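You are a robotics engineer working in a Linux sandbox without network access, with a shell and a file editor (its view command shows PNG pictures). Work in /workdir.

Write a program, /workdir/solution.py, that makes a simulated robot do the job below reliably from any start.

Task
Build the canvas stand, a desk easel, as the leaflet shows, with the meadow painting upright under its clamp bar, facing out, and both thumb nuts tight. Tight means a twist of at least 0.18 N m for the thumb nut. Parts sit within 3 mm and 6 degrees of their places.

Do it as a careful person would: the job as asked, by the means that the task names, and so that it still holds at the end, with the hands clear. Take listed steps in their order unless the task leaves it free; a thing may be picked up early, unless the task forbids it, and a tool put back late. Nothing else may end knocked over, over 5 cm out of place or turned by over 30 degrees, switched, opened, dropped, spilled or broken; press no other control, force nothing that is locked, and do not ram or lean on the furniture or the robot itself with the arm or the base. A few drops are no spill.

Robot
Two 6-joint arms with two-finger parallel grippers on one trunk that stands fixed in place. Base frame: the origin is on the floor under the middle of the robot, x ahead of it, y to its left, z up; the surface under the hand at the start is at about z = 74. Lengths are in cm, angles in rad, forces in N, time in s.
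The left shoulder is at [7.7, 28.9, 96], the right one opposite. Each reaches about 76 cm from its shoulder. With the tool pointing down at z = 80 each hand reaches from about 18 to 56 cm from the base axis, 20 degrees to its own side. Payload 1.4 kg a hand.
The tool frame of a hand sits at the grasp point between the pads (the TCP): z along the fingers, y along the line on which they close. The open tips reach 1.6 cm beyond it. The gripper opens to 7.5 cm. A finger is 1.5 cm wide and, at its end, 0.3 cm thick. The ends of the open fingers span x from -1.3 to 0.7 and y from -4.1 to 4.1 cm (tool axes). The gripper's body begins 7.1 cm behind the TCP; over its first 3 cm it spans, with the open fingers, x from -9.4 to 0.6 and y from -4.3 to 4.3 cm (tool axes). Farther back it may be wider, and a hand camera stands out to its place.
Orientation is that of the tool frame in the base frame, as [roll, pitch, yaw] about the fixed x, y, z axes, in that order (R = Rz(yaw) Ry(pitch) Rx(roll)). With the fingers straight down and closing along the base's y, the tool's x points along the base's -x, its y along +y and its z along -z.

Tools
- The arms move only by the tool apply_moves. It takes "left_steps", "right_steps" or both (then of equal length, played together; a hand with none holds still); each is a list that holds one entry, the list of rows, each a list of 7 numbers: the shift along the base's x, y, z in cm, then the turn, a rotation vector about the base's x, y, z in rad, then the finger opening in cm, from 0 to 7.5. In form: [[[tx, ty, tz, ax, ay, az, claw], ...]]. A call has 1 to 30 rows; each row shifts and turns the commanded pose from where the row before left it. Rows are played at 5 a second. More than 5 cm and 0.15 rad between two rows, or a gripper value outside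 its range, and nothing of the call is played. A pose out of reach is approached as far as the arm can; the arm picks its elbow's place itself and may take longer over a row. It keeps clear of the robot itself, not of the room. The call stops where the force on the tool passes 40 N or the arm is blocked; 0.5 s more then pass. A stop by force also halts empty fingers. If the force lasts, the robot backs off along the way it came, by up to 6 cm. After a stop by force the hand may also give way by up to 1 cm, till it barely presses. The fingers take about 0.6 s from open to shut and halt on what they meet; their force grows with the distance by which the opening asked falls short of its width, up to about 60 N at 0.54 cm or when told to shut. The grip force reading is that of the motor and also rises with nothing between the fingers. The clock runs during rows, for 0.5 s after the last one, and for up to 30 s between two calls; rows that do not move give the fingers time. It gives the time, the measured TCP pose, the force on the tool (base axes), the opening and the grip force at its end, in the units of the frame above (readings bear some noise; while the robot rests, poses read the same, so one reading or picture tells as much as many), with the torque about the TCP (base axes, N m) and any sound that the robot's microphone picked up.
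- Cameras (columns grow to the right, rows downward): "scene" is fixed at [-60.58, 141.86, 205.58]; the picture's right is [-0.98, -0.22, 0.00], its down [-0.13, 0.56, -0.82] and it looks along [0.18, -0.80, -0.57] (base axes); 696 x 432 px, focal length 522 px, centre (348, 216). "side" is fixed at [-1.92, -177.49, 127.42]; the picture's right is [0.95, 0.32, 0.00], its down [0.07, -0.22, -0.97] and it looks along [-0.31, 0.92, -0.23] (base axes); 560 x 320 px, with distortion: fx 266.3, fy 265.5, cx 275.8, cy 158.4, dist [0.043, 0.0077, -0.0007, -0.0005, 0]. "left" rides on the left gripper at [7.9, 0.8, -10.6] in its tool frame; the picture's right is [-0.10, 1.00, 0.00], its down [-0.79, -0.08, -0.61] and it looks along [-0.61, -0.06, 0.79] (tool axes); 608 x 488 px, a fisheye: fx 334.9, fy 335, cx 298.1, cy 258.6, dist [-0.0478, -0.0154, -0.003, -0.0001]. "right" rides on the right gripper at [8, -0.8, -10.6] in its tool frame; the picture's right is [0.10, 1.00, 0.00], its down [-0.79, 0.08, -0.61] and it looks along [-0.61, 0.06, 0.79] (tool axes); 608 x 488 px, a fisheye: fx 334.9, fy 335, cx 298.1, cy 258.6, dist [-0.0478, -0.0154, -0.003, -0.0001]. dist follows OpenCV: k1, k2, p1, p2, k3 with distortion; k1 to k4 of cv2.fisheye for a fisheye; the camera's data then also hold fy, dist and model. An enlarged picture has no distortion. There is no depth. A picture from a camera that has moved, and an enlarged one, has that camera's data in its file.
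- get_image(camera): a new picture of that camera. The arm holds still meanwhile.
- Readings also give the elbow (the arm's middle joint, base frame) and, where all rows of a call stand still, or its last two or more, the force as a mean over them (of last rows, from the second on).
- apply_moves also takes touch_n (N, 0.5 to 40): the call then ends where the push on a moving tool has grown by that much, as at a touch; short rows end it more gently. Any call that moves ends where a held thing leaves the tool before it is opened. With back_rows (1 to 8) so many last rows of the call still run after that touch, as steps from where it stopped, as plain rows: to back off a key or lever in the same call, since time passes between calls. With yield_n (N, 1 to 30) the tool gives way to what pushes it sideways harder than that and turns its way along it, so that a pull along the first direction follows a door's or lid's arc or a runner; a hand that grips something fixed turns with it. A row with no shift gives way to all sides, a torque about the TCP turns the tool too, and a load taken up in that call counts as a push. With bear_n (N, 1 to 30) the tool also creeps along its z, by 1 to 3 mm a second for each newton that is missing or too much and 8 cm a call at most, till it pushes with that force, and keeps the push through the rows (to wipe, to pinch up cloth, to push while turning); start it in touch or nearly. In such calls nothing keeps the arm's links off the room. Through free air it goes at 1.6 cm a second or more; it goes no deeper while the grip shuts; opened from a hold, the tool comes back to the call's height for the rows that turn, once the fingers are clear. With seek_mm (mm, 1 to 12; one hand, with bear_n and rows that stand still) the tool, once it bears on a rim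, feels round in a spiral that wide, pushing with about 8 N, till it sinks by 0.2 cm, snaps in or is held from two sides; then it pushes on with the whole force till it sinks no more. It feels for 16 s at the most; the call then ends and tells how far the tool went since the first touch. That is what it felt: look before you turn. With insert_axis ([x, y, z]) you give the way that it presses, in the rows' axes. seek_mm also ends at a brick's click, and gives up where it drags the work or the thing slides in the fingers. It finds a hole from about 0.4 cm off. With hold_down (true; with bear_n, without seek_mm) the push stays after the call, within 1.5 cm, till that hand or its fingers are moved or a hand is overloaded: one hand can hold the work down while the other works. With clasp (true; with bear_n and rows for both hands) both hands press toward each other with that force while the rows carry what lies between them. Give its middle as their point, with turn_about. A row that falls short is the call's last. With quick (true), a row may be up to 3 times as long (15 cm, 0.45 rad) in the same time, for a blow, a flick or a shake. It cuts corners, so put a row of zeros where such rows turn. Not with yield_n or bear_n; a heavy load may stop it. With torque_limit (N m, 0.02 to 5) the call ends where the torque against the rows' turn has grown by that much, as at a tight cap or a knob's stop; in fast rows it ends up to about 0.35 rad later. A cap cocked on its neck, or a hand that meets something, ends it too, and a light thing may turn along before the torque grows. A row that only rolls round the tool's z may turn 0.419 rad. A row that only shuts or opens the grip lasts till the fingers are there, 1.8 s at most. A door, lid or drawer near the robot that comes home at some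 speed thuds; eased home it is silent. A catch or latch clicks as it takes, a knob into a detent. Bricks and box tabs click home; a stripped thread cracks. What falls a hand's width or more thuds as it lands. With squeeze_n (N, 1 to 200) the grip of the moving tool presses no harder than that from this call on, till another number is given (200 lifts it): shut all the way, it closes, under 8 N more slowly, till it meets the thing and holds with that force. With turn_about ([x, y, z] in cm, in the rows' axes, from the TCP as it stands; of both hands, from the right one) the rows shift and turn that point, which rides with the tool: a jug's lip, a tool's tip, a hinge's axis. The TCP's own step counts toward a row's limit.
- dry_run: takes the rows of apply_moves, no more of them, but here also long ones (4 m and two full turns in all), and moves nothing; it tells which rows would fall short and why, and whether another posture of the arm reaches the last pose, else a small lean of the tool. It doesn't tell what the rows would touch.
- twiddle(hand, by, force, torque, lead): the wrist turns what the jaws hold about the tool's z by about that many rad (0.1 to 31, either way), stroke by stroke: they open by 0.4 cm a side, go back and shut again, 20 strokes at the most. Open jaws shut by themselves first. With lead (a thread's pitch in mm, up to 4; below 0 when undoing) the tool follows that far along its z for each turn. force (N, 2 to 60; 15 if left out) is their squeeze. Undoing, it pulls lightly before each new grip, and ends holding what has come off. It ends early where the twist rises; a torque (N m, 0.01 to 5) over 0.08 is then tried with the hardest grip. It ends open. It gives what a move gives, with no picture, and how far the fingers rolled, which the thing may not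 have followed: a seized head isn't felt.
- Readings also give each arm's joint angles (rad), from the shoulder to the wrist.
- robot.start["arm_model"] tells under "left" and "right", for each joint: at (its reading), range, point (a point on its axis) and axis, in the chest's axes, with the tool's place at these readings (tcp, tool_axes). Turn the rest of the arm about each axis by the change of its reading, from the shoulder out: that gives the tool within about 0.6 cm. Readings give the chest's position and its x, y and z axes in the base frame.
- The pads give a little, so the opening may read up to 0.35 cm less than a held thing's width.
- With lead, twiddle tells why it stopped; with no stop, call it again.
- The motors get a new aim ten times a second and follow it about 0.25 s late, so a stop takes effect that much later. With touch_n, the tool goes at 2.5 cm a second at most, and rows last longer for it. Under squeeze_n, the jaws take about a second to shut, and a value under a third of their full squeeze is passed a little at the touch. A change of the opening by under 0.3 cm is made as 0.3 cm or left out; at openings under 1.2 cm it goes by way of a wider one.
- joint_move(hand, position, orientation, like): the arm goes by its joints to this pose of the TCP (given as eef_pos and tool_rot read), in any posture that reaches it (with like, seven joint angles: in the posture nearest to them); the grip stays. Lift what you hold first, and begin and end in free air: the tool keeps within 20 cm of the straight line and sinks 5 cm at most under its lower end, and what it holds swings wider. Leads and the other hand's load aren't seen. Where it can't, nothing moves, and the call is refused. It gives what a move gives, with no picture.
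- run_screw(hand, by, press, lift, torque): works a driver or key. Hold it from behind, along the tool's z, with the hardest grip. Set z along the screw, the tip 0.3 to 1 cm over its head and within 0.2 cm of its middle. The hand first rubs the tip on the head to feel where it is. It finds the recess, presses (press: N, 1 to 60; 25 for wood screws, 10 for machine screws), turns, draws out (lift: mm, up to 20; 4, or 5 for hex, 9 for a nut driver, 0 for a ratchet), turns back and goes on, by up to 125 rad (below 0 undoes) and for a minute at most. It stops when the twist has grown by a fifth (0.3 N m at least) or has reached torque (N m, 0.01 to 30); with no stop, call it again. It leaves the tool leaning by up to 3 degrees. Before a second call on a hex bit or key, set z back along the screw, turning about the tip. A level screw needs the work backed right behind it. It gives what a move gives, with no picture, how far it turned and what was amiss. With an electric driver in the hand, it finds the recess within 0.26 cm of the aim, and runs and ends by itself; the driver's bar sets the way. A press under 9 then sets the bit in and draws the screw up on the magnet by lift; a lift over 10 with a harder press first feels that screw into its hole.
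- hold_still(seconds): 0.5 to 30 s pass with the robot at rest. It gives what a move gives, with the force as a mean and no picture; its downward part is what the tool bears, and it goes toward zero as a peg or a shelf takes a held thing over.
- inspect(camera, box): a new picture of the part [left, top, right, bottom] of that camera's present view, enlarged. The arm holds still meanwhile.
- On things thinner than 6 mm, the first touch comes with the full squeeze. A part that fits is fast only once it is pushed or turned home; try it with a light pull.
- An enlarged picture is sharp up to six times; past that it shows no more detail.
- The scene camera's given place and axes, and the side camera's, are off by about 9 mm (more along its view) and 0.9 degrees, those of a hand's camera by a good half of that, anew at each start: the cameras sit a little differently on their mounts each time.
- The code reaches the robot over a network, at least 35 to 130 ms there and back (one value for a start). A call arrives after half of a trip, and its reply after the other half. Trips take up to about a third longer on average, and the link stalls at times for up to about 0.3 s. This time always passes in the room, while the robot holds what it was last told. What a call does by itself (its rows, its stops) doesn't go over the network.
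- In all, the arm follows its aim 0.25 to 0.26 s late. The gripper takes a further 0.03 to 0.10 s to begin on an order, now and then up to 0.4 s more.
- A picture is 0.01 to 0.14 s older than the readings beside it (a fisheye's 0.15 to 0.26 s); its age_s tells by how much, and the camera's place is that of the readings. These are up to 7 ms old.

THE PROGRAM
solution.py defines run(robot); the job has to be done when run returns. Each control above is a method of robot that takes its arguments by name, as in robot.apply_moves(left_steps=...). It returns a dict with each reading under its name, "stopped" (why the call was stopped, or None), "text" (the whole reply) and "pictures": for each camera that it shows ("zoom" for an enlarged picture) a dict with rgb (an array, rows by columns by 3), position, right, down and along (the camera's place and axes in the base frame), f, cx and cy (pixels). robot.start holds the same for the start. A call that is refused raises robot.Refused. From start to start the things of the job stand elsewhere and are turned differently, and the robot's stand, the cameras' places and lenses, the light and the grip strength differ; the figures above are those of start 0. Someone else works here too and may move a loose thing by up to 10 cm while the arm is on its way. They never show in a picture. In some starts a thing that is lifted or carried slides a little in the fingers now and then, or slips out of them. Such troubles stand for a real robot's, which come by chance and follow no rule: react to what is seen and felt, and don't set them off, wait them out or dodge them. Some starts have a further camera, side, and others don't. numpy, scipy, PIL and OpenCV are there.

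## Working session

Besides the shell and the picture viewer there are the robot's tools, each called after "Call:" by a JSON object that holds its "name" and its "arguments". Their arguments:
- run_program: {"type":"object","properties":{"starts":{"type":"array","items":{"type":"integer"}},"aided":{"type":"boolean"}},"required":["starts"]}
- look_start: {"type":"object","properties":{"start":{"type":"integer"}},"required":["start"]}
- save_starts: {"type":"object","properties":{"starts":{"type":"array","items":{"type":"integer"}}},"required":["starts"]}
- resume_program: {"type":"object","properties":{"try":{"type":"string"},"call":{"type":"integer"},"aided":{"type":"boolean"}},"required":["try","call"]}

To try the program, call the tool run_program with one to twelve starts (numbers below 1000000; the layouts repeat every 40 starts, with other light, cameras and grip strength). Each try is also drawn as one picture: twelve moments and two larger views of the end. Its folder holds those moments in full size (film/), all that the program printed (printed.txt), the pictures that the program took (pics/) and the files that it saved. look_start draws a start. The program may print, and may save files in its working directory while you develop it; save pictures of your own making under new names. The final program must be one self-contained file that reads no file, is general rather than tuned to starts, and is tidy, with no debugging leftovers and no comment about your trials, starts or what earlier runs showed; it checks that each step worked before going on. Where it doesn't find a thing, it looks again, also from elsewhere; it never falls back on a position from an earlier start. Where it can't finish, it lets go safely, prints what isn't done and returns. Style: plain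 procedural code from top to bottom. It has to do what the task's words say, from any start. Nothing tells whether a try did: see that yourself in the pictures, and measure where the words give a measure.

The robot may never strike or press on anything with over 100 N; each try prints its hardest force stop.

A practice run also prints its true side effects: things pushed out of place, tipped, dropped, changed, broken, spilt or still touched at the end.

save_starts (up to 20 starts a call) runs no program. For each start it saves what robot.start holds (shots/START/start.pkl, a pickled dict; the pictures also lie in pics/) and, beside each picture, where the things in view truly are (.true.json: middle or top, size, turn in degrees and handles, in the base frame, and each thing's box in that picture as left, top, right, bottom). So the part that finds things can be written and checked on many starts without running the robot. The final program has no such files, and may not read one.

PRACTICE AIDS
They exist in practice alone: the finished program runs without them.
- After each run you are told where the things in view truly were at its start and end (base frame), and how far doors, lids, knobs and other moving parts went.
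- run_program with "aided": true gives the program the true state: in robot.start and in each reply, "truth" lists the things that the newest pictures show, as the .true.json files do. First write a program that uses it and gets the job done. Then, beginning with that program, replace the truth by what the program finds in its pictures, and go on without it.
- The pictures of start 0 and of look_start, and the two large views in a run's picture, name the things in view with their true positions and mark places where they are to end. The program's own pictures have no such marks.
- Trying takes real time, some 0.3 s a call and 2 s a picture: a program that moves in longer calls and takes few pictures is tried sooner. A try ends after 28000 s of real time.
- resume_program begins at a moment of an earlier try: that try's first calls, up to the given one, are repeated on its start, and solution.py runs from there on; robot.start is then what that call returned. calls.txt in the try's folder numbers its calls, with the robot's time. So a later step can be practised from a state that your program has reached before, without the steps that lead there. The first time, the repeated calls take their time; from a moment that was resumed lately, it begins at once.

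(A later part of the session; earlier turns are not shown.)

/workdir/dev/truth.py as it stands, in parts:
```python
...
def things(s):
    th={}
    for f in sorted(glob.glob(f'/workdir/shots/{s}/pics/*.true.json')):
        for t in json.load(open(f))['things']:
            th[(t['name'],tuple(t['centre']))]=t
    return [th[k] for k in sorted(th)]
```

```bash
cd /workdir && cat dev/vis0.py && cat dev/truth.py && cat dev/mont.py
```

```text
"""measuring tool: parametric models + edge fit"""
import numpy as np, cv2, json, glob, pickle
from scipy.spatial.transform import Rotation as Ro
def rot(v): return Ro.from_rotvec(np.asarray(v,float)).as_matrix()
def frame(R=np.eye(3),p=(0,0,0)):
    T=np.eye(4); T[:3,:3]=R; T[:3,3]=p; return T
inv=np.linalg.inv
def app(T,P): return P@T[:3,:3].T+T[:3,3]
def unit(v): return v/(np.linalg.norm(v,axis=-1,keepdims=True)+1e-12)
def load(f):
    c=json.load(open(f[:-4]+'.json')); c['rgb']=cv2.imread(f)[:,:,::-1].copy(); return c
def cam_pose(c):
    R=np.array([c['right'],c['down'],c['along']]).T
    u,_,vt=np.linalg.svd(R); return frame(u@vt,c['position'])
def project(c,P):
    x,y,z=P[...,0],P[...,1],P[...,2]
    if c.get('model')=='fisheye':
        r=np.hypot(x,y)+1e-9; th=np.minimum(np.arctan2(r,z),1.45); k=c['dist']; t2=th*th
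        s=th*(1+t2*(k[0]+t2*(k[1]+t2*(k[2]+t2*k[3]))))/r
    else: s=1/np.maximum(z,1e-3)
    return np.stack([c['f']*s*x+c['cx']-OFF,c.get('fy',c['f'])*s*y+c['cy']-OFF],-1)
OFF=0.5
def rays(c,uv):
    uv=np.asarray(uv,float)
    x=(uv[...,0]+OFF-c['cx'])/c['f']; y=(uv[...,1]+OFF-c['cy'])/c.get('fy',c['f'])
    if c.get('model')!='fisheye': return unit(np.stack([x,y,np.ones_like(x)],-1))
    rd=np.hypot(x,y)+1e-9; th=rd.copy(); k=c['dist']
    for _ in range(12):
        t2=th*th; th=np.minimum(rd/(1+t2*(k[0]+t2*(k[1]+t2*(k[2]+t2*k[3])))),1.45)
    return np.stack([np.sin(th)*x/rd,np.sin(th)*y/rd,np.cos(th)],-1)

class M:
    def __init__(s): s.rows=[]; s.boxes=[]
    def edge(s,a,b,n1,n2,kind=0,n=8,T=np.eye(4),m=0.08):
        a=np.array(a,float);b=np.array(b,float);R=T[:3,:3]
        for t in m+(1-2*m)*(np.arange(n)+.5)/n:
            s.rows.append(np.r_[app(T,a+t*(b-a)),R@unit(b-a),R@np.array(n1,float),R@np.array(n2,float),kind])
    def box(s,lo,hi,T=np.eye(4),n=(8,8,8),skip=()):
        lo=np.array(lo,float);hi=np.array(hi,float); s.boxes.append((T,lo,hi)); E=np.eye(3)
        for k in range(3):
            i,j=(k+1)%3,(k+2)%3
            for si in (-1,1):
                for sj in (-1,1):
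                    if (i,si) in skip or (j,sj) in skip: continue
                    a=lo.copy(); a[i]=hi[i] if si>0 else lo[i]; a[j]=hi[j] if sj>0 else lo[j]; b=a.copy(); b[k]=hi[k]
                    s.edge(a,b,si*E[i],sj*E[j],0,n[k],T)
    def rim(s,cx,cy,z,w,d,T=np.eye(4),n=4,up=1):
        c=[(cx-w/2,cy-d/2,z),(cx+w/2,cy-d/2,z),(cx+w/2,cy+d/2,z),(cx-w/2,cy+d/2,z)]
        for i in range(4): s.edge(c[i],c[(i+1)%4],(0,0,up),(0,0,up),0,n,T)
    def circle(s,cx,cy,z,r,n=24,T=np.eye(4),up=1,out=0):
        R=T[:3,:3]
        for a in np.arange(n)*2*np.pi/n:
            e=np.array([np.cos(a),np.sin(a),0])
            s.rows.append(np.r_[app(T,np.array([cx,cy,z])+r*e),R@[-e[1],e[0],0],R@[0,0,up],R@(e*out if out else np.array([0,0,up])),0])
    def tube(s,cx,cy,z0,z1,r,n=5,T=np.eye(4),k=36):
        d=np.pi/k
        for a in np.arange(k)*2*d:
            x,y=cx+r*np.cos(a),cy+r*np.sin(a)
            s.edge((x,y,z0),(x,y,z1),(np.cos(a-d),np.sin(a-d),0),(np.cos(a+d),np.sin(a+d),0),1,n,T)
    def done(s):
        s.A=np.array(s.rows); return s
D=dict(bt=1.5,bx=11,by=8.5,sx=6.0,sy=4.6,sz=6.2,tilt=0.21,sw=3.3,sd=2.5,hw=2.08,hd=1.28,rx=7.0,ry=-5.0,ro=2.3,ri=1.95,rz=2.1,
       ul=13.0,ut=21.1,us=23.1,uw=1.4,ur=0.28,
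       lt=1.4,lh=2.1,ll=0.55,ly=1.3,lw=2.08,ld=1.28,lx=6.0,
       kw=1.48,kd=1.28,kx=6.0,ky=0,cy=1.25,cw=1.48,cd=1.28,cx=6.0,hr=0.4,hx=6.0,nh=0.4,nr=0.33,ci=1.55)
def model(name,D=D):
    m=M()
    if name=='easel base':
        m.box((-D['bx'],-D['by'],0),(D['bx'],D['by'],D['bt']),n=(16,12,2))
        for sg in (-1,1):
            T=frame(rot([-D['tilt'],0,0]),(sg*D['sx'],D['sy'],D['sz']))
            m.box((-D['sw']/2,-D['sd']/2,-4.3),(D['sw']/2,D['sd']/2,0),T,n=(6,5,6),skip=[(2,-1)])
            m.rim(0,0,0,D['hw'],D['hd'],T)
        m.circle(D['rx'],D['ry'],D['rz'],D['ro'],out=1); m.circle(D['rx'],D['ry'],D['rz'],D['ri'])
    elif name=='easel upright':
        m.box((-1,-.6,0),(1,.6,D['ul']),n=(3,2,14)); m.box((-D['uw']/2,-.6,D['ul']),(D['uw']/2,.6,D['ut']),n=(3,2,10),skip=[(2,-1)])
        m.tube(0,0,D['ut'],D['us'],D['ur']); m.circle(0,0,D['us'],D['ur'],8,out=1)
    elif name=='easel ledge':
        m.box((-10,-2.6+D['ll'],0),(10,2.6,D['lt']),n=(16,5,2),skip=[(1,-1)]); m.box((-10,-2.6,0),(10,-2.6+D['ll'],D['lh']),n=(16,1,2))
        for sg in (-1,1): m.rim(sg*D['lx'],D['ly'],D['lt'],D['lw'],D['ld'])
    elif name=='back rail':
        m.box((-7.8,-1.35,0),(7.8,1.35,1.8),n=(16,4,2))
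        for sg in (-1,1): m.rim(sg*D['kx'],D['ky'],1.8,D['kw'],D['kd'])
    elif name=='clamp bar':
        m.box((-7.8,-2.55,0),(7.8,2.55,2.0),n=(16,6,2))
        for sg in (-1,1): m.rim(sg*D['cx'],D['cy'],2.0,D['cw'],D['cd'])
    elif name=='head rail':
        m.box((-7.8,-1.2,0),(7.8,1.2,1.2),n=(16,4,2))
        for sg in (-1,1): m.circle(sg*D['hx'],0,1.2,D['hr'],12)
    elif name=='thumb nut':
        m.circle(0,0,1.4,1.3,out=1); m.circle(0,0,1.4,D['nr'],10); m.circle(0,0,D['nh'],1.3,up=-1,out=1); m.tube(0,0,D['nh'],1.4,1.3,3)
    elif name=='small brush cup':
        m.circle(0,0,4.2,1.85,out=1); m.circle(0,0,4.2,D['ci']); m.circle(0,0,0,1.85,up=-1,out=1); m.tube(0,0,0,4.2,1.85,6)
    elif name=='poppy meadow painting':
        m.box((-9,-.8,0),(9,.8,13),n=(16,2,12))
    else: return None
    return m.done()
def true_pose(t,D=D):
    c=np.array(t['centre'],float); R=rot([0,0,np.radians(t['yaw'])])
    if t['name']=='easel upright':
        R=R@rot([-np.pi/2,0,0]); return frame(R,c-R[:,2]*23.1/2)
    return frame(R,(c[0],c[1],t['foot_top_z'][0]))
def hidden(boxes,eye,P):
    out=np.zeros(len(P),bool)
    for T,lo,hi in boxes:
        Ti=inv(T); e=app(Ti,eye); d=app(Ti,P)-e; d[np.abs(d)<1e-9]=1e-9
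        t0=(lo+0.03-e)/d; t1=(hi-0.03-e)/d
        a=np.minimum(t0,t1).max(1); b=np.maximum(t0,t1).min(1)
        out|=(a<b)&(a<1)&(b>0)
    return out
def visible(m,T):
    eye=inv(T)[:3,3]; A=m.A; v=unit(eye-A[:,:3])
    f1=(v*A[:,6:9]).sum(1); f2=(v*A[:,9:12]).sum(1)
    ok=np.where(A[:,12]==1,f1*f2<0,np.maximum(f1,f2)>0.05)
    return ok&~hidden(m.boxes,eye,A[:,:3])
def feat(c):
    if 'feat' not in c:
        a=cv2.GaussianBlur(c['rgb'].astype(np.float32),(0,0),0.7); l=np.log(a+25)
        c['feat']=np.dstack([l.mean(2)*0.7,(l[...,0]-l[...,2])*1.0,(l[...,1]-(l[...,0]+l[...,2])/2)*1.5]).astype(np.float32)
    return c['feat']
def handmask(c):
    if 'hm' not in c:
        H,W=c['rgb'].shape[:2]; r=rays(c,np.stack(np.meshgrid(np.arange(W),np.arange(H)),-1))
        dark=(cv2.GaussianBlur(c['rgb'],(0,0),1.5).max(2)<75)&(np.ptp(cv2.GaussianBlur(c['rgb'],(0,0),1.5),axis=2)<18)&(r[...,1]>-0.2)
        dark=cv2.morphologyEx(dark.astype(np.uint8),cv2.MORPH_OPEN,np.ones((5,5),np.uint8))
        c['hm']=cv2.dilate(dark,np.ones((9,9),np.uint8))>0
    return c['hm']
def measure(c,P,tan,L,near=None):
    uv=project(c,P); t=unit(project(c,P+0.02*tan)-uv); n=np.stack([-t[:,1],t[:,0]],1)
    H,W=c['rgb'].shape[:2]; s=np.arange(-L-1,L+2,0.5)
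    ok=(uv[:,0]>3)&(uv[:,0]<W-4)&(uv[:,1]>3)&(uv[:,1]<H-4)&(P[:,2]>0)
    ok[ok]&=~handmask(c)[uv[ok,1].astype(int),uv[ok,0].astype(int)]
    pr=0
    for o in (-2,0,2):
        q=(uv+o*t)[:,None]+s[None,:,None]*n[:,None]
        pr=pr+cv2.remap(feat(c),q[...,0].astype(np.float32),q[...,1].astype(np.float32),cv2.INTER_LINEAR,borderMode=cv2.BORDER_REPLICATE)/3
    g=np.linalg.norm(pr[:,2:]-pr[:,:-2],axis=2); s=s[1:-1]
    pk=(g[:,1:-1]>=g[:,2:])&(g[:,1:-1]>g[:,:-2])
    sc=np.where(pk,np.sqrt(g[:,1:-1])*np.exp(-0.5*(s[1:-1]/(0.6*L))**2),0)
    i=sc.argmax(1)+1; r=np.arange(len(P)); a,b,d=g[r,i-1],g[r,i],g[r,i+1]
    off=s[i]+0.5*0.5*(a-d)/np.minimum(a-2*b+d,-1e-9)
    ok&=(sc.max(1)>0)&(b>0.012)
    return ok,uv+off[:,None]*n,n,b
def draw(c,items,scale=1):
    im=cv2.resize(c['rgb'][:,:,::-1],None,fx=scale,fy=scale,interpolation=cv2.INTER_CUBIC)
    for m,T in items:
        v=visible(m,T); P=app(T,m.A[v,:3]); P=P[P[:,2]>0]
        for u in (project(c,P)+.5)*scale-.5:
            if np.abs(u).max()<5000: cv2.circle(im,(int(u[0]*16),int(u[1]*16)),16,(255,0,255),-1,cv2.LINE_AA,4)
    return im
def pert(x): return frame(rot(x[:3]),x[3:])
def coarse(c,items,rng=0.12):
    """camera turn that best lays the models on the picture's edges"""
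    F=feat(c); gx=cv2.Sobel(F,cv2.CV_32F,1,0)/8; gy=cv2.Sobel(F,cv2.CV_32F,0,1)/8
    P=np.vstack([app(T,m.A[visible(m,T),:3]) for m,T in items]); t=np.vstack([m.A[visible(m,T),3:6]@T[:3,:3].T for m,T in items])
    uv=project(c,P); tt=unit(project(c,P+.02*t)-uv); k=np.round(np.arctan2(tt[:,0],-tt[:,1])/np.pi*12).astype(int)%12
    G=np.stack([cv2.GaussianBlur(cv2.dilate(np.minimum(np.linalg.norm((gx*np.cos(a)+gy*np.sin(a))*[.3,1,1],axis=2),0.06).astype(np.float32)*~handmask(c),np.ones((3,3))),(0,0),2) for a in np.arange(12)*np.pi/12])
    H,W=F.shape[:2]; best=(-1,None)
    for a in np.arange(-rng,rng,0.012):
        for b in np.arange(-rng,rng,0.012):
            for g in np.arange(-0.09,0.091,0.03):
                R=rot([a,b,g]); u=np.round(project(c,P@R.T)).astype(int); ok=(u[:,0]>=0)&(u[:,0]<W)&(u[:,1]>=0)&(u[:,1]<H)
                sc=G[k[ok],u[ok,1],u[ok,0]].sum()
                if sc>best[0]: best=(sc,R)
    return frame(best[1])
def fit(cams,items,Ls=(10,7,5,3,3,2,2)):
    X=np.eye(4)
    for L in Ls:
        J=[];r=[]
        for c in cams:
            z=1 if c.get('model')=='fisheye' else min(c['f']/335,2.5)
            for m,T in items:
                T=X@T; v=visible(m,T); P=app(T,m.A[v,:3])
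                ok,q,n,g=measure(c,P,m.A[v,3:6]@T[:3,:3].T,L*z)
                P,q,n=P[ok],q[ok],n[ok]
                if not len(P): continue
                uv=project(c,P); G=np.stack([((project(c,P+1e-3*e)-uv)*n).sum(1)/1e-3 for e in np.eye(3)],1)
                J.append(np.hstack([np.cross(P,G),G])/z); r.append(((q-uv)*n).sum(1)/z)
        J=np.vstack(J);r=np.concatenate(r); x=np.zeros(6)
        for _ in range(8):
            w=1/(1+((r-J@x)/(0.25*L))**2); x=np.linalg.solve(J.T@(J*w[:,None])+np.diag([100]*3+[1]*3),J.T@(w*r))
        X=pert(x)@X
    e=np.abs(r-J@x)
    return X,np.median(e),(e<1).mean(),len(e)
import json,glob,pickle
def things(s):
    th={}
    for f in sorted(glob.glob(f'/workdir/shots/{s}/pics/*.true.json')):
        for t in json.load(open(f))['things']:
            th[(t['name'],tuple(t['centre']))]=t
    return [th[k] for k in sorted(th)]
import cv2,numpy as np,sys,glob
def mont(files,out,cols=3,flip=False,size=None,label=True):
    I=[]
    for f in files:
        a=cv2.imread(f) if isinstance(f,str) else f.copy()
        if flip: a=a[::-1,::-1].copy()
        if size: 
            s=size/max(a.shape[:2]); a=cv2.resize(a,None,fx=s,fy=s,interpolation=cv2.INTER_AREA if s<1 else cv2.INTER_CUBIC)
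        if label and isinstance(f,str): cv2.putText(a,f.split('/')[-1][:-4],(3,14),0,0.5,(255,0,255),1)
        I.append(a)
    H=max(a.shape[0] for a in I);W=max(a.shape[1] for a in I)
    I=[cv2.copyMakeBorder(a,0,H-a.shape[0],0,W-a.shape[1],0) for a in I]
    while len(I)%cols: I.append(np.zeros_like(I[0]))
    cv2.imwrite(out,np.vstack([np.hstack(I[i:i+cols]) for i in range(0,len(I),cols)]))
if __name__=='__main__':
    run=glob.glob('runs/'+sys.argv[1]+'*')[0]
    cols=int(sys.argv[2]); size=int(sys.argv[3]); flip=sys.argv[4]=='f'
    fs=[]
    for a in sys.argv[5:]:
        if '-' in a:
            i,j=map(int,a.split('-')); 
            for k in range(i,j+1): fs+=sorted(glob.glob(f'{run}/pics/{k:03d}_*.png'))
        else: fs+=sorted(glob.glob(f'{run}/pics/{int(a):03d}_*.png'))
    mont(fs,'tmp/a.png',cols,flip,size)
```

View /workdir/start0/pics/000_scene.png

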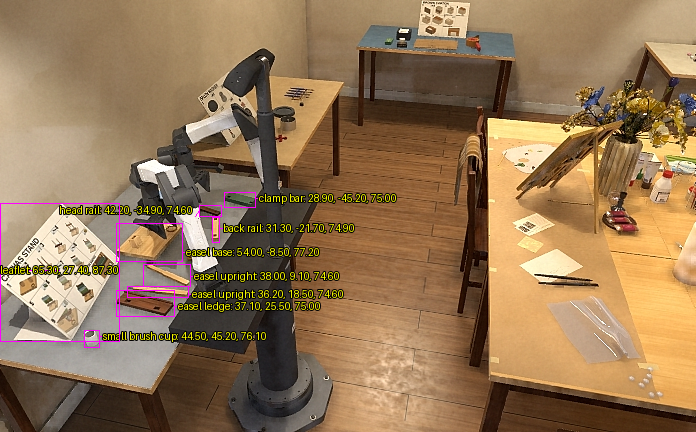

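```bash
cd /workdir && ls runs/003_start0/pics runs/004_start0/pics runs/005_start0/pics | head -120; ls runs/006_start11/pics | wc -l; ls runs/007_start11/pics; cat runs/007_start11/calls.txt | head -20
```

```text
runs/003_start0/pics:
000_left.json
000_left.png
000_right.json
000_right.png
000_scene.json
000_scene.png
000_side.json
000_side.png
002_left.json
002_left.png
003_zoom.json
003_zoom.png
004_zoom.json
004_zoom.png
005_zoom.json
005_zoom.png
006_zoom.json
006_zoom.png
007_zoom.json
007_zoom.png
008_zoom.json
008_zoom.png

runs/004_start0/pics:
000_left.json
000_left.png
000_right.json
000_right.png
000_scene.json
000_scene.png
000_side.json
000_side.png
002_left.json
002_left.png
003_zoom.json
003_zoom.png
004_zoom.json
004_zoom.png
005_zoom.json
005_zoom.png
006_zoom.json
006_zoom.png
007_zoom.json
007_zoom.png
008_zoom.json
008_zoom.png
009_zoom.json
009_zoom.png
010_zoom.json
010_zoom.png
011_zoom.json
011_zoom.png
012_zoom.json
012_zoom.png
013_zoom.json
013_zoom.png
014_zoom.json
014_zoom.png
015_zoom.json
015_zoom.png
016_zoom.json
016_zoom.png
017_zoom.json
017_zoom.png

runs/005_start0/pics:
000_left.json
000_left.png
000_right.json
000_right.png
000_scene.json
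000_scene.png
000_side.json
000_side.png
002_left.json
002_left.png
003_zoom.json
003_zoom.png
004_zoom.json
004_zoom.png
006_left.json
006_left.png
007_zoom.json
007_zoom.png
010_left.json
010_left.png
011_zoom.json
011_zoom.png
012_zoom.json
012_zoom.png
014_left.json
014_left.png
015_zoom.json
015_zoom.png
018_left.json
018_left.png
019_zoom.json
019_zoom.png
021_left.json
021_left.png
022_zoom.json
022_zoom.png
023_zoom.json
023_zoom.png
027_right.json
027_right.png
028_zoom.json
028_zoom.png
029_zoom.json
029_zoom.png
031_right.json
031_right.png
032_zoom.json
032_zoom.png
035_right.json
035_right.png
036_zoom.json
036_zoom.png
037_zoom.json
154
000_left.json
000_left.png
000_right.json
000_right.png
000_scene.json
000_scene.png
000_side.json
000_side.png
007_left.json
007_left.png
011_left.json
011_left.png
015_left.json
015_left.png
019_left.json
019_left.png
026_right.json
026_right.png
028_right.json
028_right.png
030_right.json
030_right.png
033_right.json
033_right.png
035_right.json
035_right.png
039_right.json
039_right.png
042_right.json
042_right.png
044_right.json
044_right.png
047_right.json
047_right.png
050_right.json
050_right.png
1 1.6 s apply_moves
2 2.8 s apply_moves
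3 3.8 s apply_moves
4 7.9 s apply_moves
5 9.1 s apply_moves
6 9.2 s get_image
7 12.8 s apply_moves
8 13.8 s apply_moves
9 13.9 s get_image
10 19.5 s apply_moves
11 20.4 s apply_moves
12 20.5 s get_image
13 26.1 s apply_moves
14 27.1 s apply_moves
15 27.2 s get_image
16 31.4 s apply_moves
17 35.0 s apply_moves
18 36.0 s apply_moves
19 37.5 s apply_moves
20 37.6 s get_image
```

```bash
cd /workdir && python3 -c "
import sys; sys.path.insert(0,'dev')
from truth import things
import numpy as np
for s in range(40):
    th=things(s)
    o=[]
    ab={'easel base':'B','easel upright':'U','easel ledge':'L','back rail':'K','clamp bar':'C','head rail':'H','thumb nut':'N','small brush cup':'Q','poppy meadow painting':'P','leaflet':'F'}
    for t in th:
        if t['name'] in ab: o.append('%s(%d,%d,%d)'%(ab[t['name']],round(t['centre'][0]),round(t['centre'][1]),round(t['yaw'])) if ab[t['name']] not in 'NQ' else '%s(%d,%d)'%(ab[t['name']],round(t['centre'][0]),round(t['centre'][1])))
    print(s,' '.join(o))
print(set(t['name'] for s in range(40) for t in things(s)))
"
```

```text
0 K(31,-22,-67) C(29,-45,-11) B(54,-8,-92) L(37,26,-5) U(36,18,-86) U(38,9,-107) H(42,-35,-15) F(65,27,-79) P(57,-32,-100) Q(44,45) N(22,-23) N(33,-1)
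1 K(26,-20,-22) C(32,-29,0) B(47,-7,-97) L(22,26,89) U(45,18,-82) U(49,10,-100) H(32,-41,152) P(53,-33,-80) Q(51,34) N(29,24) N(33,-2)
2 K(51,-55,165) C(56,-34,3) B(55,-8,-90) L(46,25,-153) U(50,12,-89) U(52,7,-93) H(50,-28,3) P(77,-26,-90) Q(40,37) N(42,-18) N(66,-22)
3 K(42,-30,-178) C(46,-39,-12) B(46,-14,-89) L(32,29,92) U(37,8,-95) U(43,2,-89) H(37,-51,-36) P(63,-33,-121) Q(48,21) N(28,-24) N(34,-7)
4 K(31,-48,-42) C(33,-26,-163) B(54,-8,84) L(42,26,5) U(39,18,-95) U(39,9,-97) H(34,-36,-3) P(56,-34,-64) Q(42,40) N(32,-17) N(32,-8)
5 K(51,-20,-2) C(52,-31,179) B(51,-4,97) L(43,36,91) U(46,12,-85) U(54,17,-90) H(53,-50,-23) P(73,-21,-119) Q(56,22) N(35,23) N(36,6)
6 K(37,-2,77) C(77,-14,81) B(54,4,-109) L(59,41,11) U(45,29,-94) U(50,22,-88) H(51,-30,-86) P(58,-23,-80) Q(34,53) N(41,-21) N(42,35)
7 K(50,-17,0) C(44,-26,4) B(48,0,-95) L(40,34,158) U(45,22,-82) U(50,16,-92) H(47,-43,0) P(59,-30,-53) Q(58,35) N(29,-17) N(32,16)
8 K(38,-11,2) C(41,-20,4) B(52,4,-155) L(65,40,87) U(44,28,-89) U(48,21,-83) H(39,-32,41) P(58,-25,-100) Q(57,42) N(31,-3) N(35,2)
9 K(37,-30,-89) C(56,-40,-172) B(55,-4,-179) L(47,25,171) U(51,16,-98) U(52,7,-89) H(53,-27,-129) P(72,-36,-99) Q(58,34) N(37,-10) N(38,-3)
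10 K(47,-21,0) C(48,-27,-2) B(60,-5,-74) L(47,23,178) U(48,12,-91) U(54,17,-90) H(54,-39,12) P(71,-32,-92) Q(52,37) N(36,3) N(40,-10)
11 K(30,2,-91) C(38,-21,-4) B(45,1,-87) L(47,34,-53) U(44,22,-90) U(44,18,-91) H(36,-34,-119) F(72,23,-89) P(52,-26,-82) Q(33,34) N(28,19) N(60,-1)
12 K(32,-10,-5) C(39,-28,-2) B(55,-8,-173) L(38,31,-90) U(40,13,-90) U(41,17,-89) H(35,-41,134) P(54,-34,-72) Q(47,28) N(28,5) N(39,6)
13 K(45,-21,0) C(45,-32,112) B(55,-7,171) L(44,23,175) U(46,8,-87) U(50,16,-88) H(46,-47,-174) P(66,-32,-90) Q(46,36) N(32,-7) N(40,-7)
14 K(36,-16,-98) C(51,-27,180) B(51,-4,-90) L(47,44,151) U(41,19,-82) U(44,12,-94) H(46,-46,-158) P(70,-23,-88) Q(38,32) N(31,5) N(70,-1)
15 K(51,-14,16) C(52,-24,5) B(69,1,-178) L(56,42,132) U(56,15,-103) U(59,22,-88) H(52,-41,112) P(67,-20,-77) Q(49,27) N(47,-7) N(47,-2)
16 K(50,-22,-94) C(44,-36,0) B(52,2,87) L(43,39,89) U(49,23,-89) U(55,17,-94) H(74,-35,79) P(58,-27,-77) Q(58,32) N(38,5) N(65,2)
17 K(50,-26,21) C(47,-36,0) B(62,-8,-97) L(55,21,22) U(57,8,-92) U(58,12,-90) H(52,-48,125) P(74,-34,-113) Q(52,34) N(42,1) N(43,-13)
18 K(35,-18,-172) C(40,-28,177) B(57,-10,-172) L(41,24,2) U(37,16,-100) U(42,7,-77) H(40,-47,146) P(60,-33,-63) Q(30,31) N(28,-26) N(30,-7)
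19 K(32,-11,-5) C(37,-24,-5) B(55,0,172) L(40,32,-168) U(37,14,-96) U(41,22,-80) H(34,-40,68) P(58,-23,-64) Q(40,42) N(25,-26) N(33,4)
20 K(36,-7,166) C(40,-23,-7) B(60,-2,-176) L(49,28,-3) U(43,22,-89) U(44,17,-88) H(44,-32,12) P(61,-30,-64) Q(37,38) N(43,2) N(57,11)
21 K(68,7,49) C(42,-14,-5) B(50,14,86) L(51,52,68) U(44,34,-89) U(47,28,-90) H(35,-29,119) P(58,-13,-97) Q(36,42) N(37,10) N(38,-6)
22 K(45,-9,0) C(42,-20,-5) B(53,7,-86) L(41,40,-62) U(51,27,-90) U(54,22,-94) H(51,-35,59) P(65,-18,-52) Q(55,43) N(38,6) N(68,32)
23 K(48,-41,17) C(36,-21,5) B(51,-3,-100) L(35,35,48) U(41,17,-87) U(44,22,-87) H(38,-30,-12) P(67,-21,-92) Q(53,30) N(27,4) N(34,11)
24 K(27,-15,61) C(39,-40,-51) B(45,-8,-99) L(35,30,130) U(44,17,-91) U(45,7,-87) H(65,-25,-59) F(72,18,-81) P(54,-35,-88) Q(50,30) N(29,-3) N(67,-8)
25 K(32,-37,-153) C(42,-22,10) B(47,-3,-91) L(42,32,27) U(44,19,-85) U(48,14,-91) H(27,-17,84) P(61,-24,-93) Q(36,44) N(33,10) N(69,-1)
26 K(56,-33,-179) C(53,-12,-26) B(55,6,176) L(46,41,175) U(46,28,-88) U(55,20,-102) H(47,-26,4) P(68,-17,-73) Q(39,20) N(37,9) N(38,-7)
27 K(46,-4,-4) C(48,-12,-4) B(56,12,-90) L(59,45,56) U(56,32,-87) U(56,28,-90) H(47,-33,-49) P(64,-13,-66) Q(35,22) N(40,46) N(44,12)
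28 K(57,-49,139) C(46,-27,-168) B(50,-6,-75) L(39,32,-175) U(42,20,-92) U(50,12,-95) H(38,-39,-143) P(69,-20,-103) Q(55,37) N(32,14) N(66,-2)
29 K(43,-18,-15) C(58,-31,109) B(56,0,-94) L(50,32,161) U(50,23,-91) U(54,18,-87) H(46,-31,-69) P(74,-13,-114) Q(63,43) N(39,13) N(40,-9)
30 K(42,-21,0) C(45,-28,8) B(47,-6,-88) L(45,25,-9) U(43,11,-80) U(48,17,-87) H(43,-39,-141) P(61,-34,-97) Q(43,38) N(30,-16) N(33,-1)
31 K(37,-12,177) C(38,-19,1) B(54,6,-74) L(45,48,-178) U(40,27,-87) U(50,22,-92) H(40,-31,159) P(60,-21,-95) Q(54,36) N(32,20) N(37,33)
32 K(28,-22,-88) C(44,-47,2) B(51,-7,-159) L(50,36,80) U(41,10,-103) U(42,16,-90) H(49,-33,33) P(62,-33,-95) Q(28,25) N(35,22) N(37,-27)
33 K(30,-17,-93) C(33,-41,-11) B(50,-15,84) L(45,14,-8) U(42,1,-96) U(44,7,-89) H(48,-60,-47) P(56,-41,-114) Q(41,30) N(26,6) N(36,-5)
34 K(46,-16,8) C(40,-29,-96) B(53,3,173) L(52,29,-10) U(53,15,-90) U(54,22,-90) H(63,-41,114) P(62,-18,-102) Q(60,44) N(34,-27) N(37,-7)
35 K(32,8,108) C(48,-42,-67) B(50,5,-93) L(41,39,27) U(46,26,-92) U(48,22,-90) H(39,-12,-13) F(75,26,-98) P(55,-21,-106) Q(38,53) N(32,-4) N(72,-6)
36 K(45,-12,-17) C(42,-30,-20) B(64,-14,-89) L(46,21,9) U(45,5,-95) U(50,11,-93) H(40,-49,-80) P(59,-39,-87) Q(57,36) N(32,16) N(50,-19)
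37 K(39,-8,-89) C(49,-53,21) B(58,-8,-4) L(59,27,-1) U(52,13,-85) U(54,8,-87) H(48,-39,42) P(70,-37,-74) Q(58,39) N(36,18) N(51,-27)
38 K(38,-26,-3) C(39,-33,-1) B(42,-12,172) L(41,19,-9) U(36,12,-92) U(43,6,-94) H(37,-52,8) F(67,12,-91) P(58,-38,-54) Q(45,28) N(25,-11) N(27,1)
39 K(43,6,170) C(44,-14,-23) B(64,3,-88) L(49,49,-79) U(47,30,-104) U(50,23,-88) H(45,-30,-158) P(61,-24,-107) Q(48,16) N(32,-6) N(35,-23)
{'poppy meadow painting', 'leaflet', 'clamp bar', 'back rail', 'easel base', 'canvas rest', 'thumb nut', 'small brush cup', 'easel upright', 'head rail', 'easel ledge'}
```

```bash
cd /workdir && python3 dev/mont.py 004 4 400 f 3-17
```

```text
(no output)
```

View /workdir/tmp/a.png

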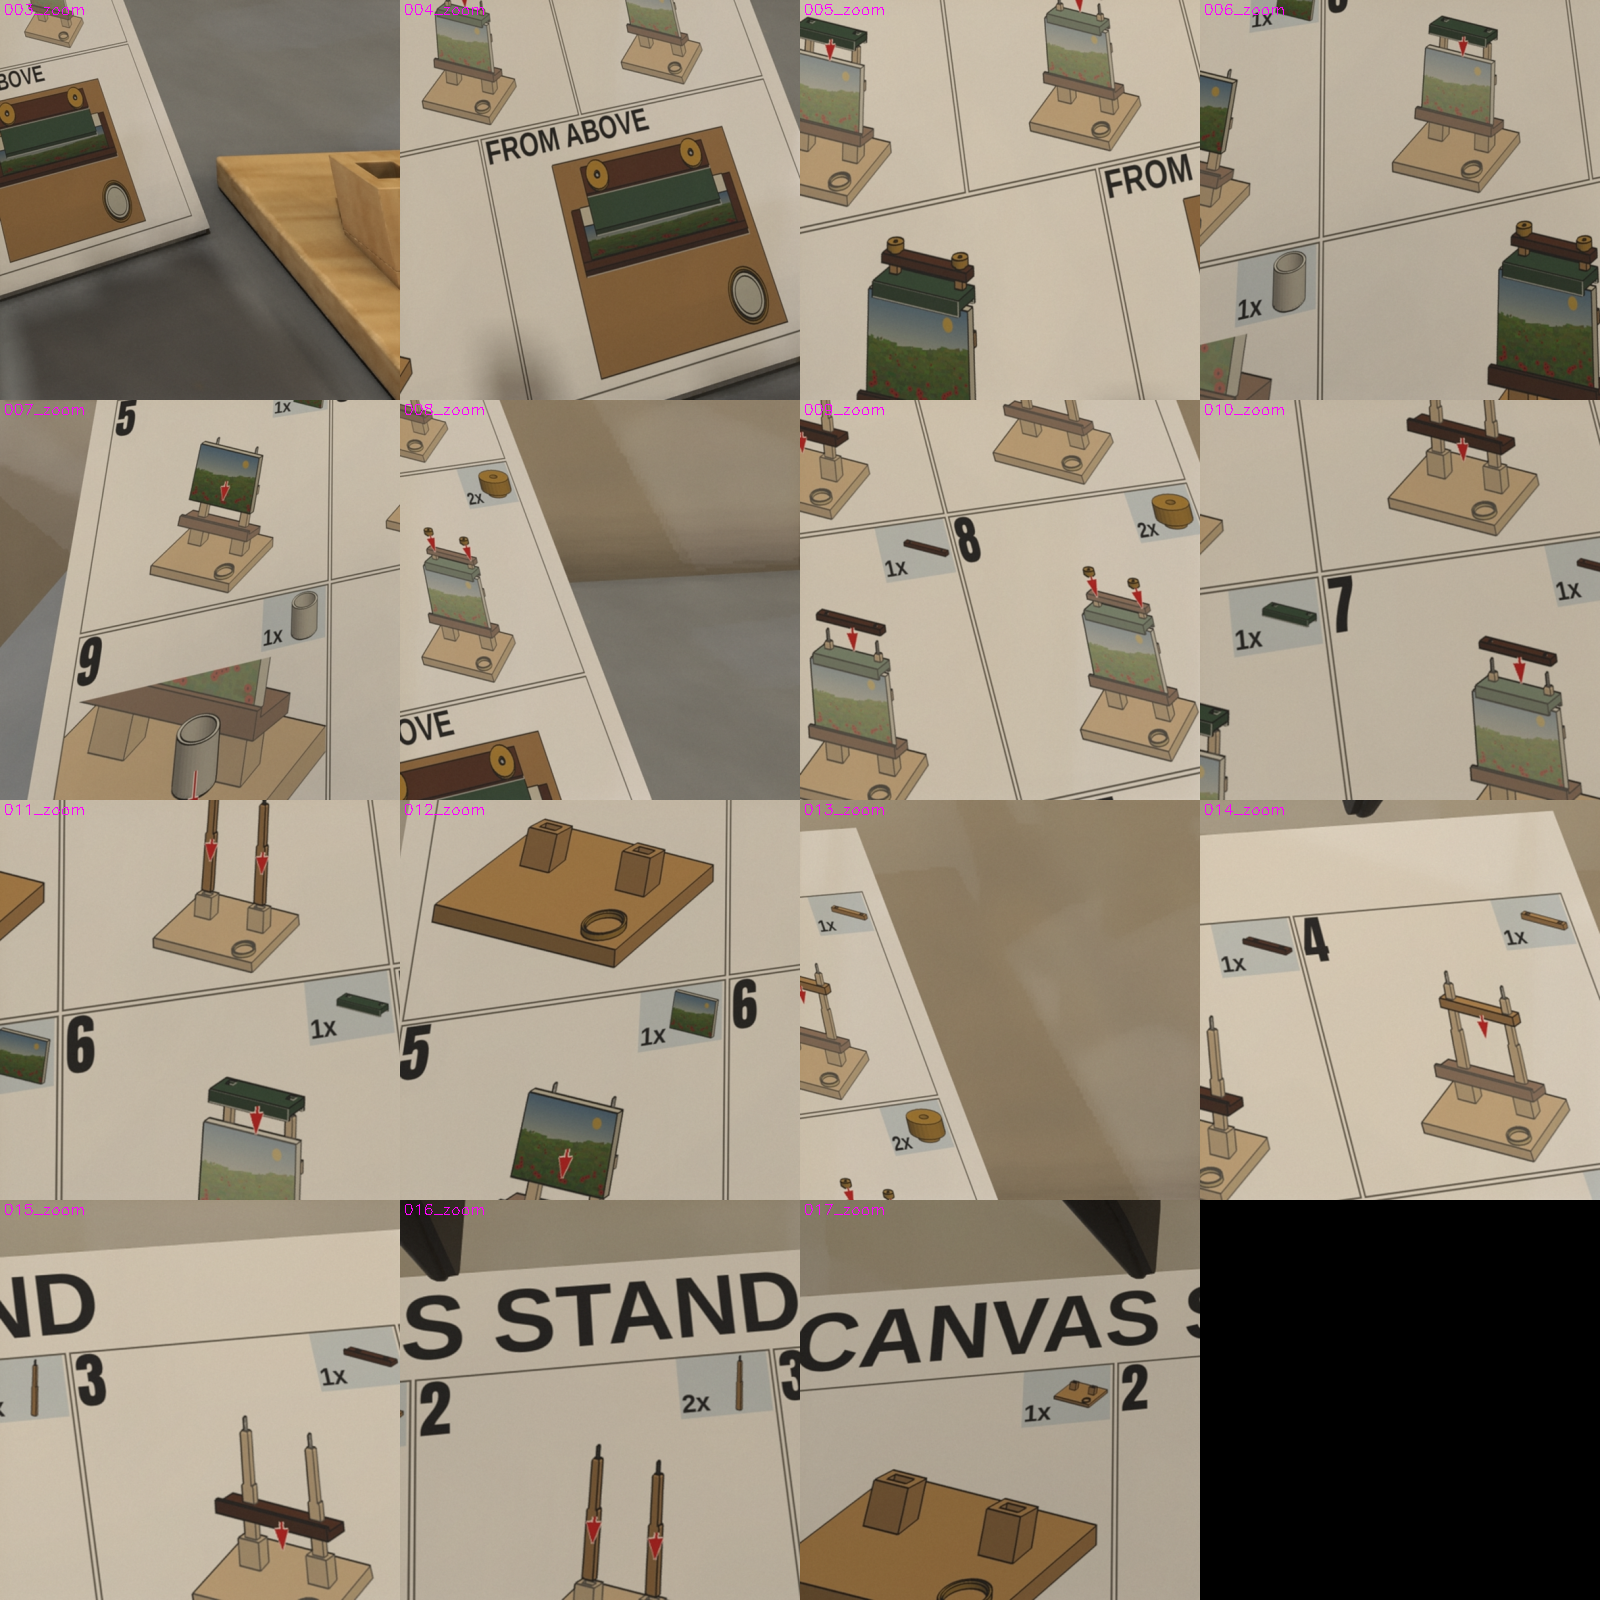

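```bash
cd /workdir && python3 dev/mont.py 007 3 608 f 7 11 15 19 26 35 42 47 50
```

```text
(no output)
```

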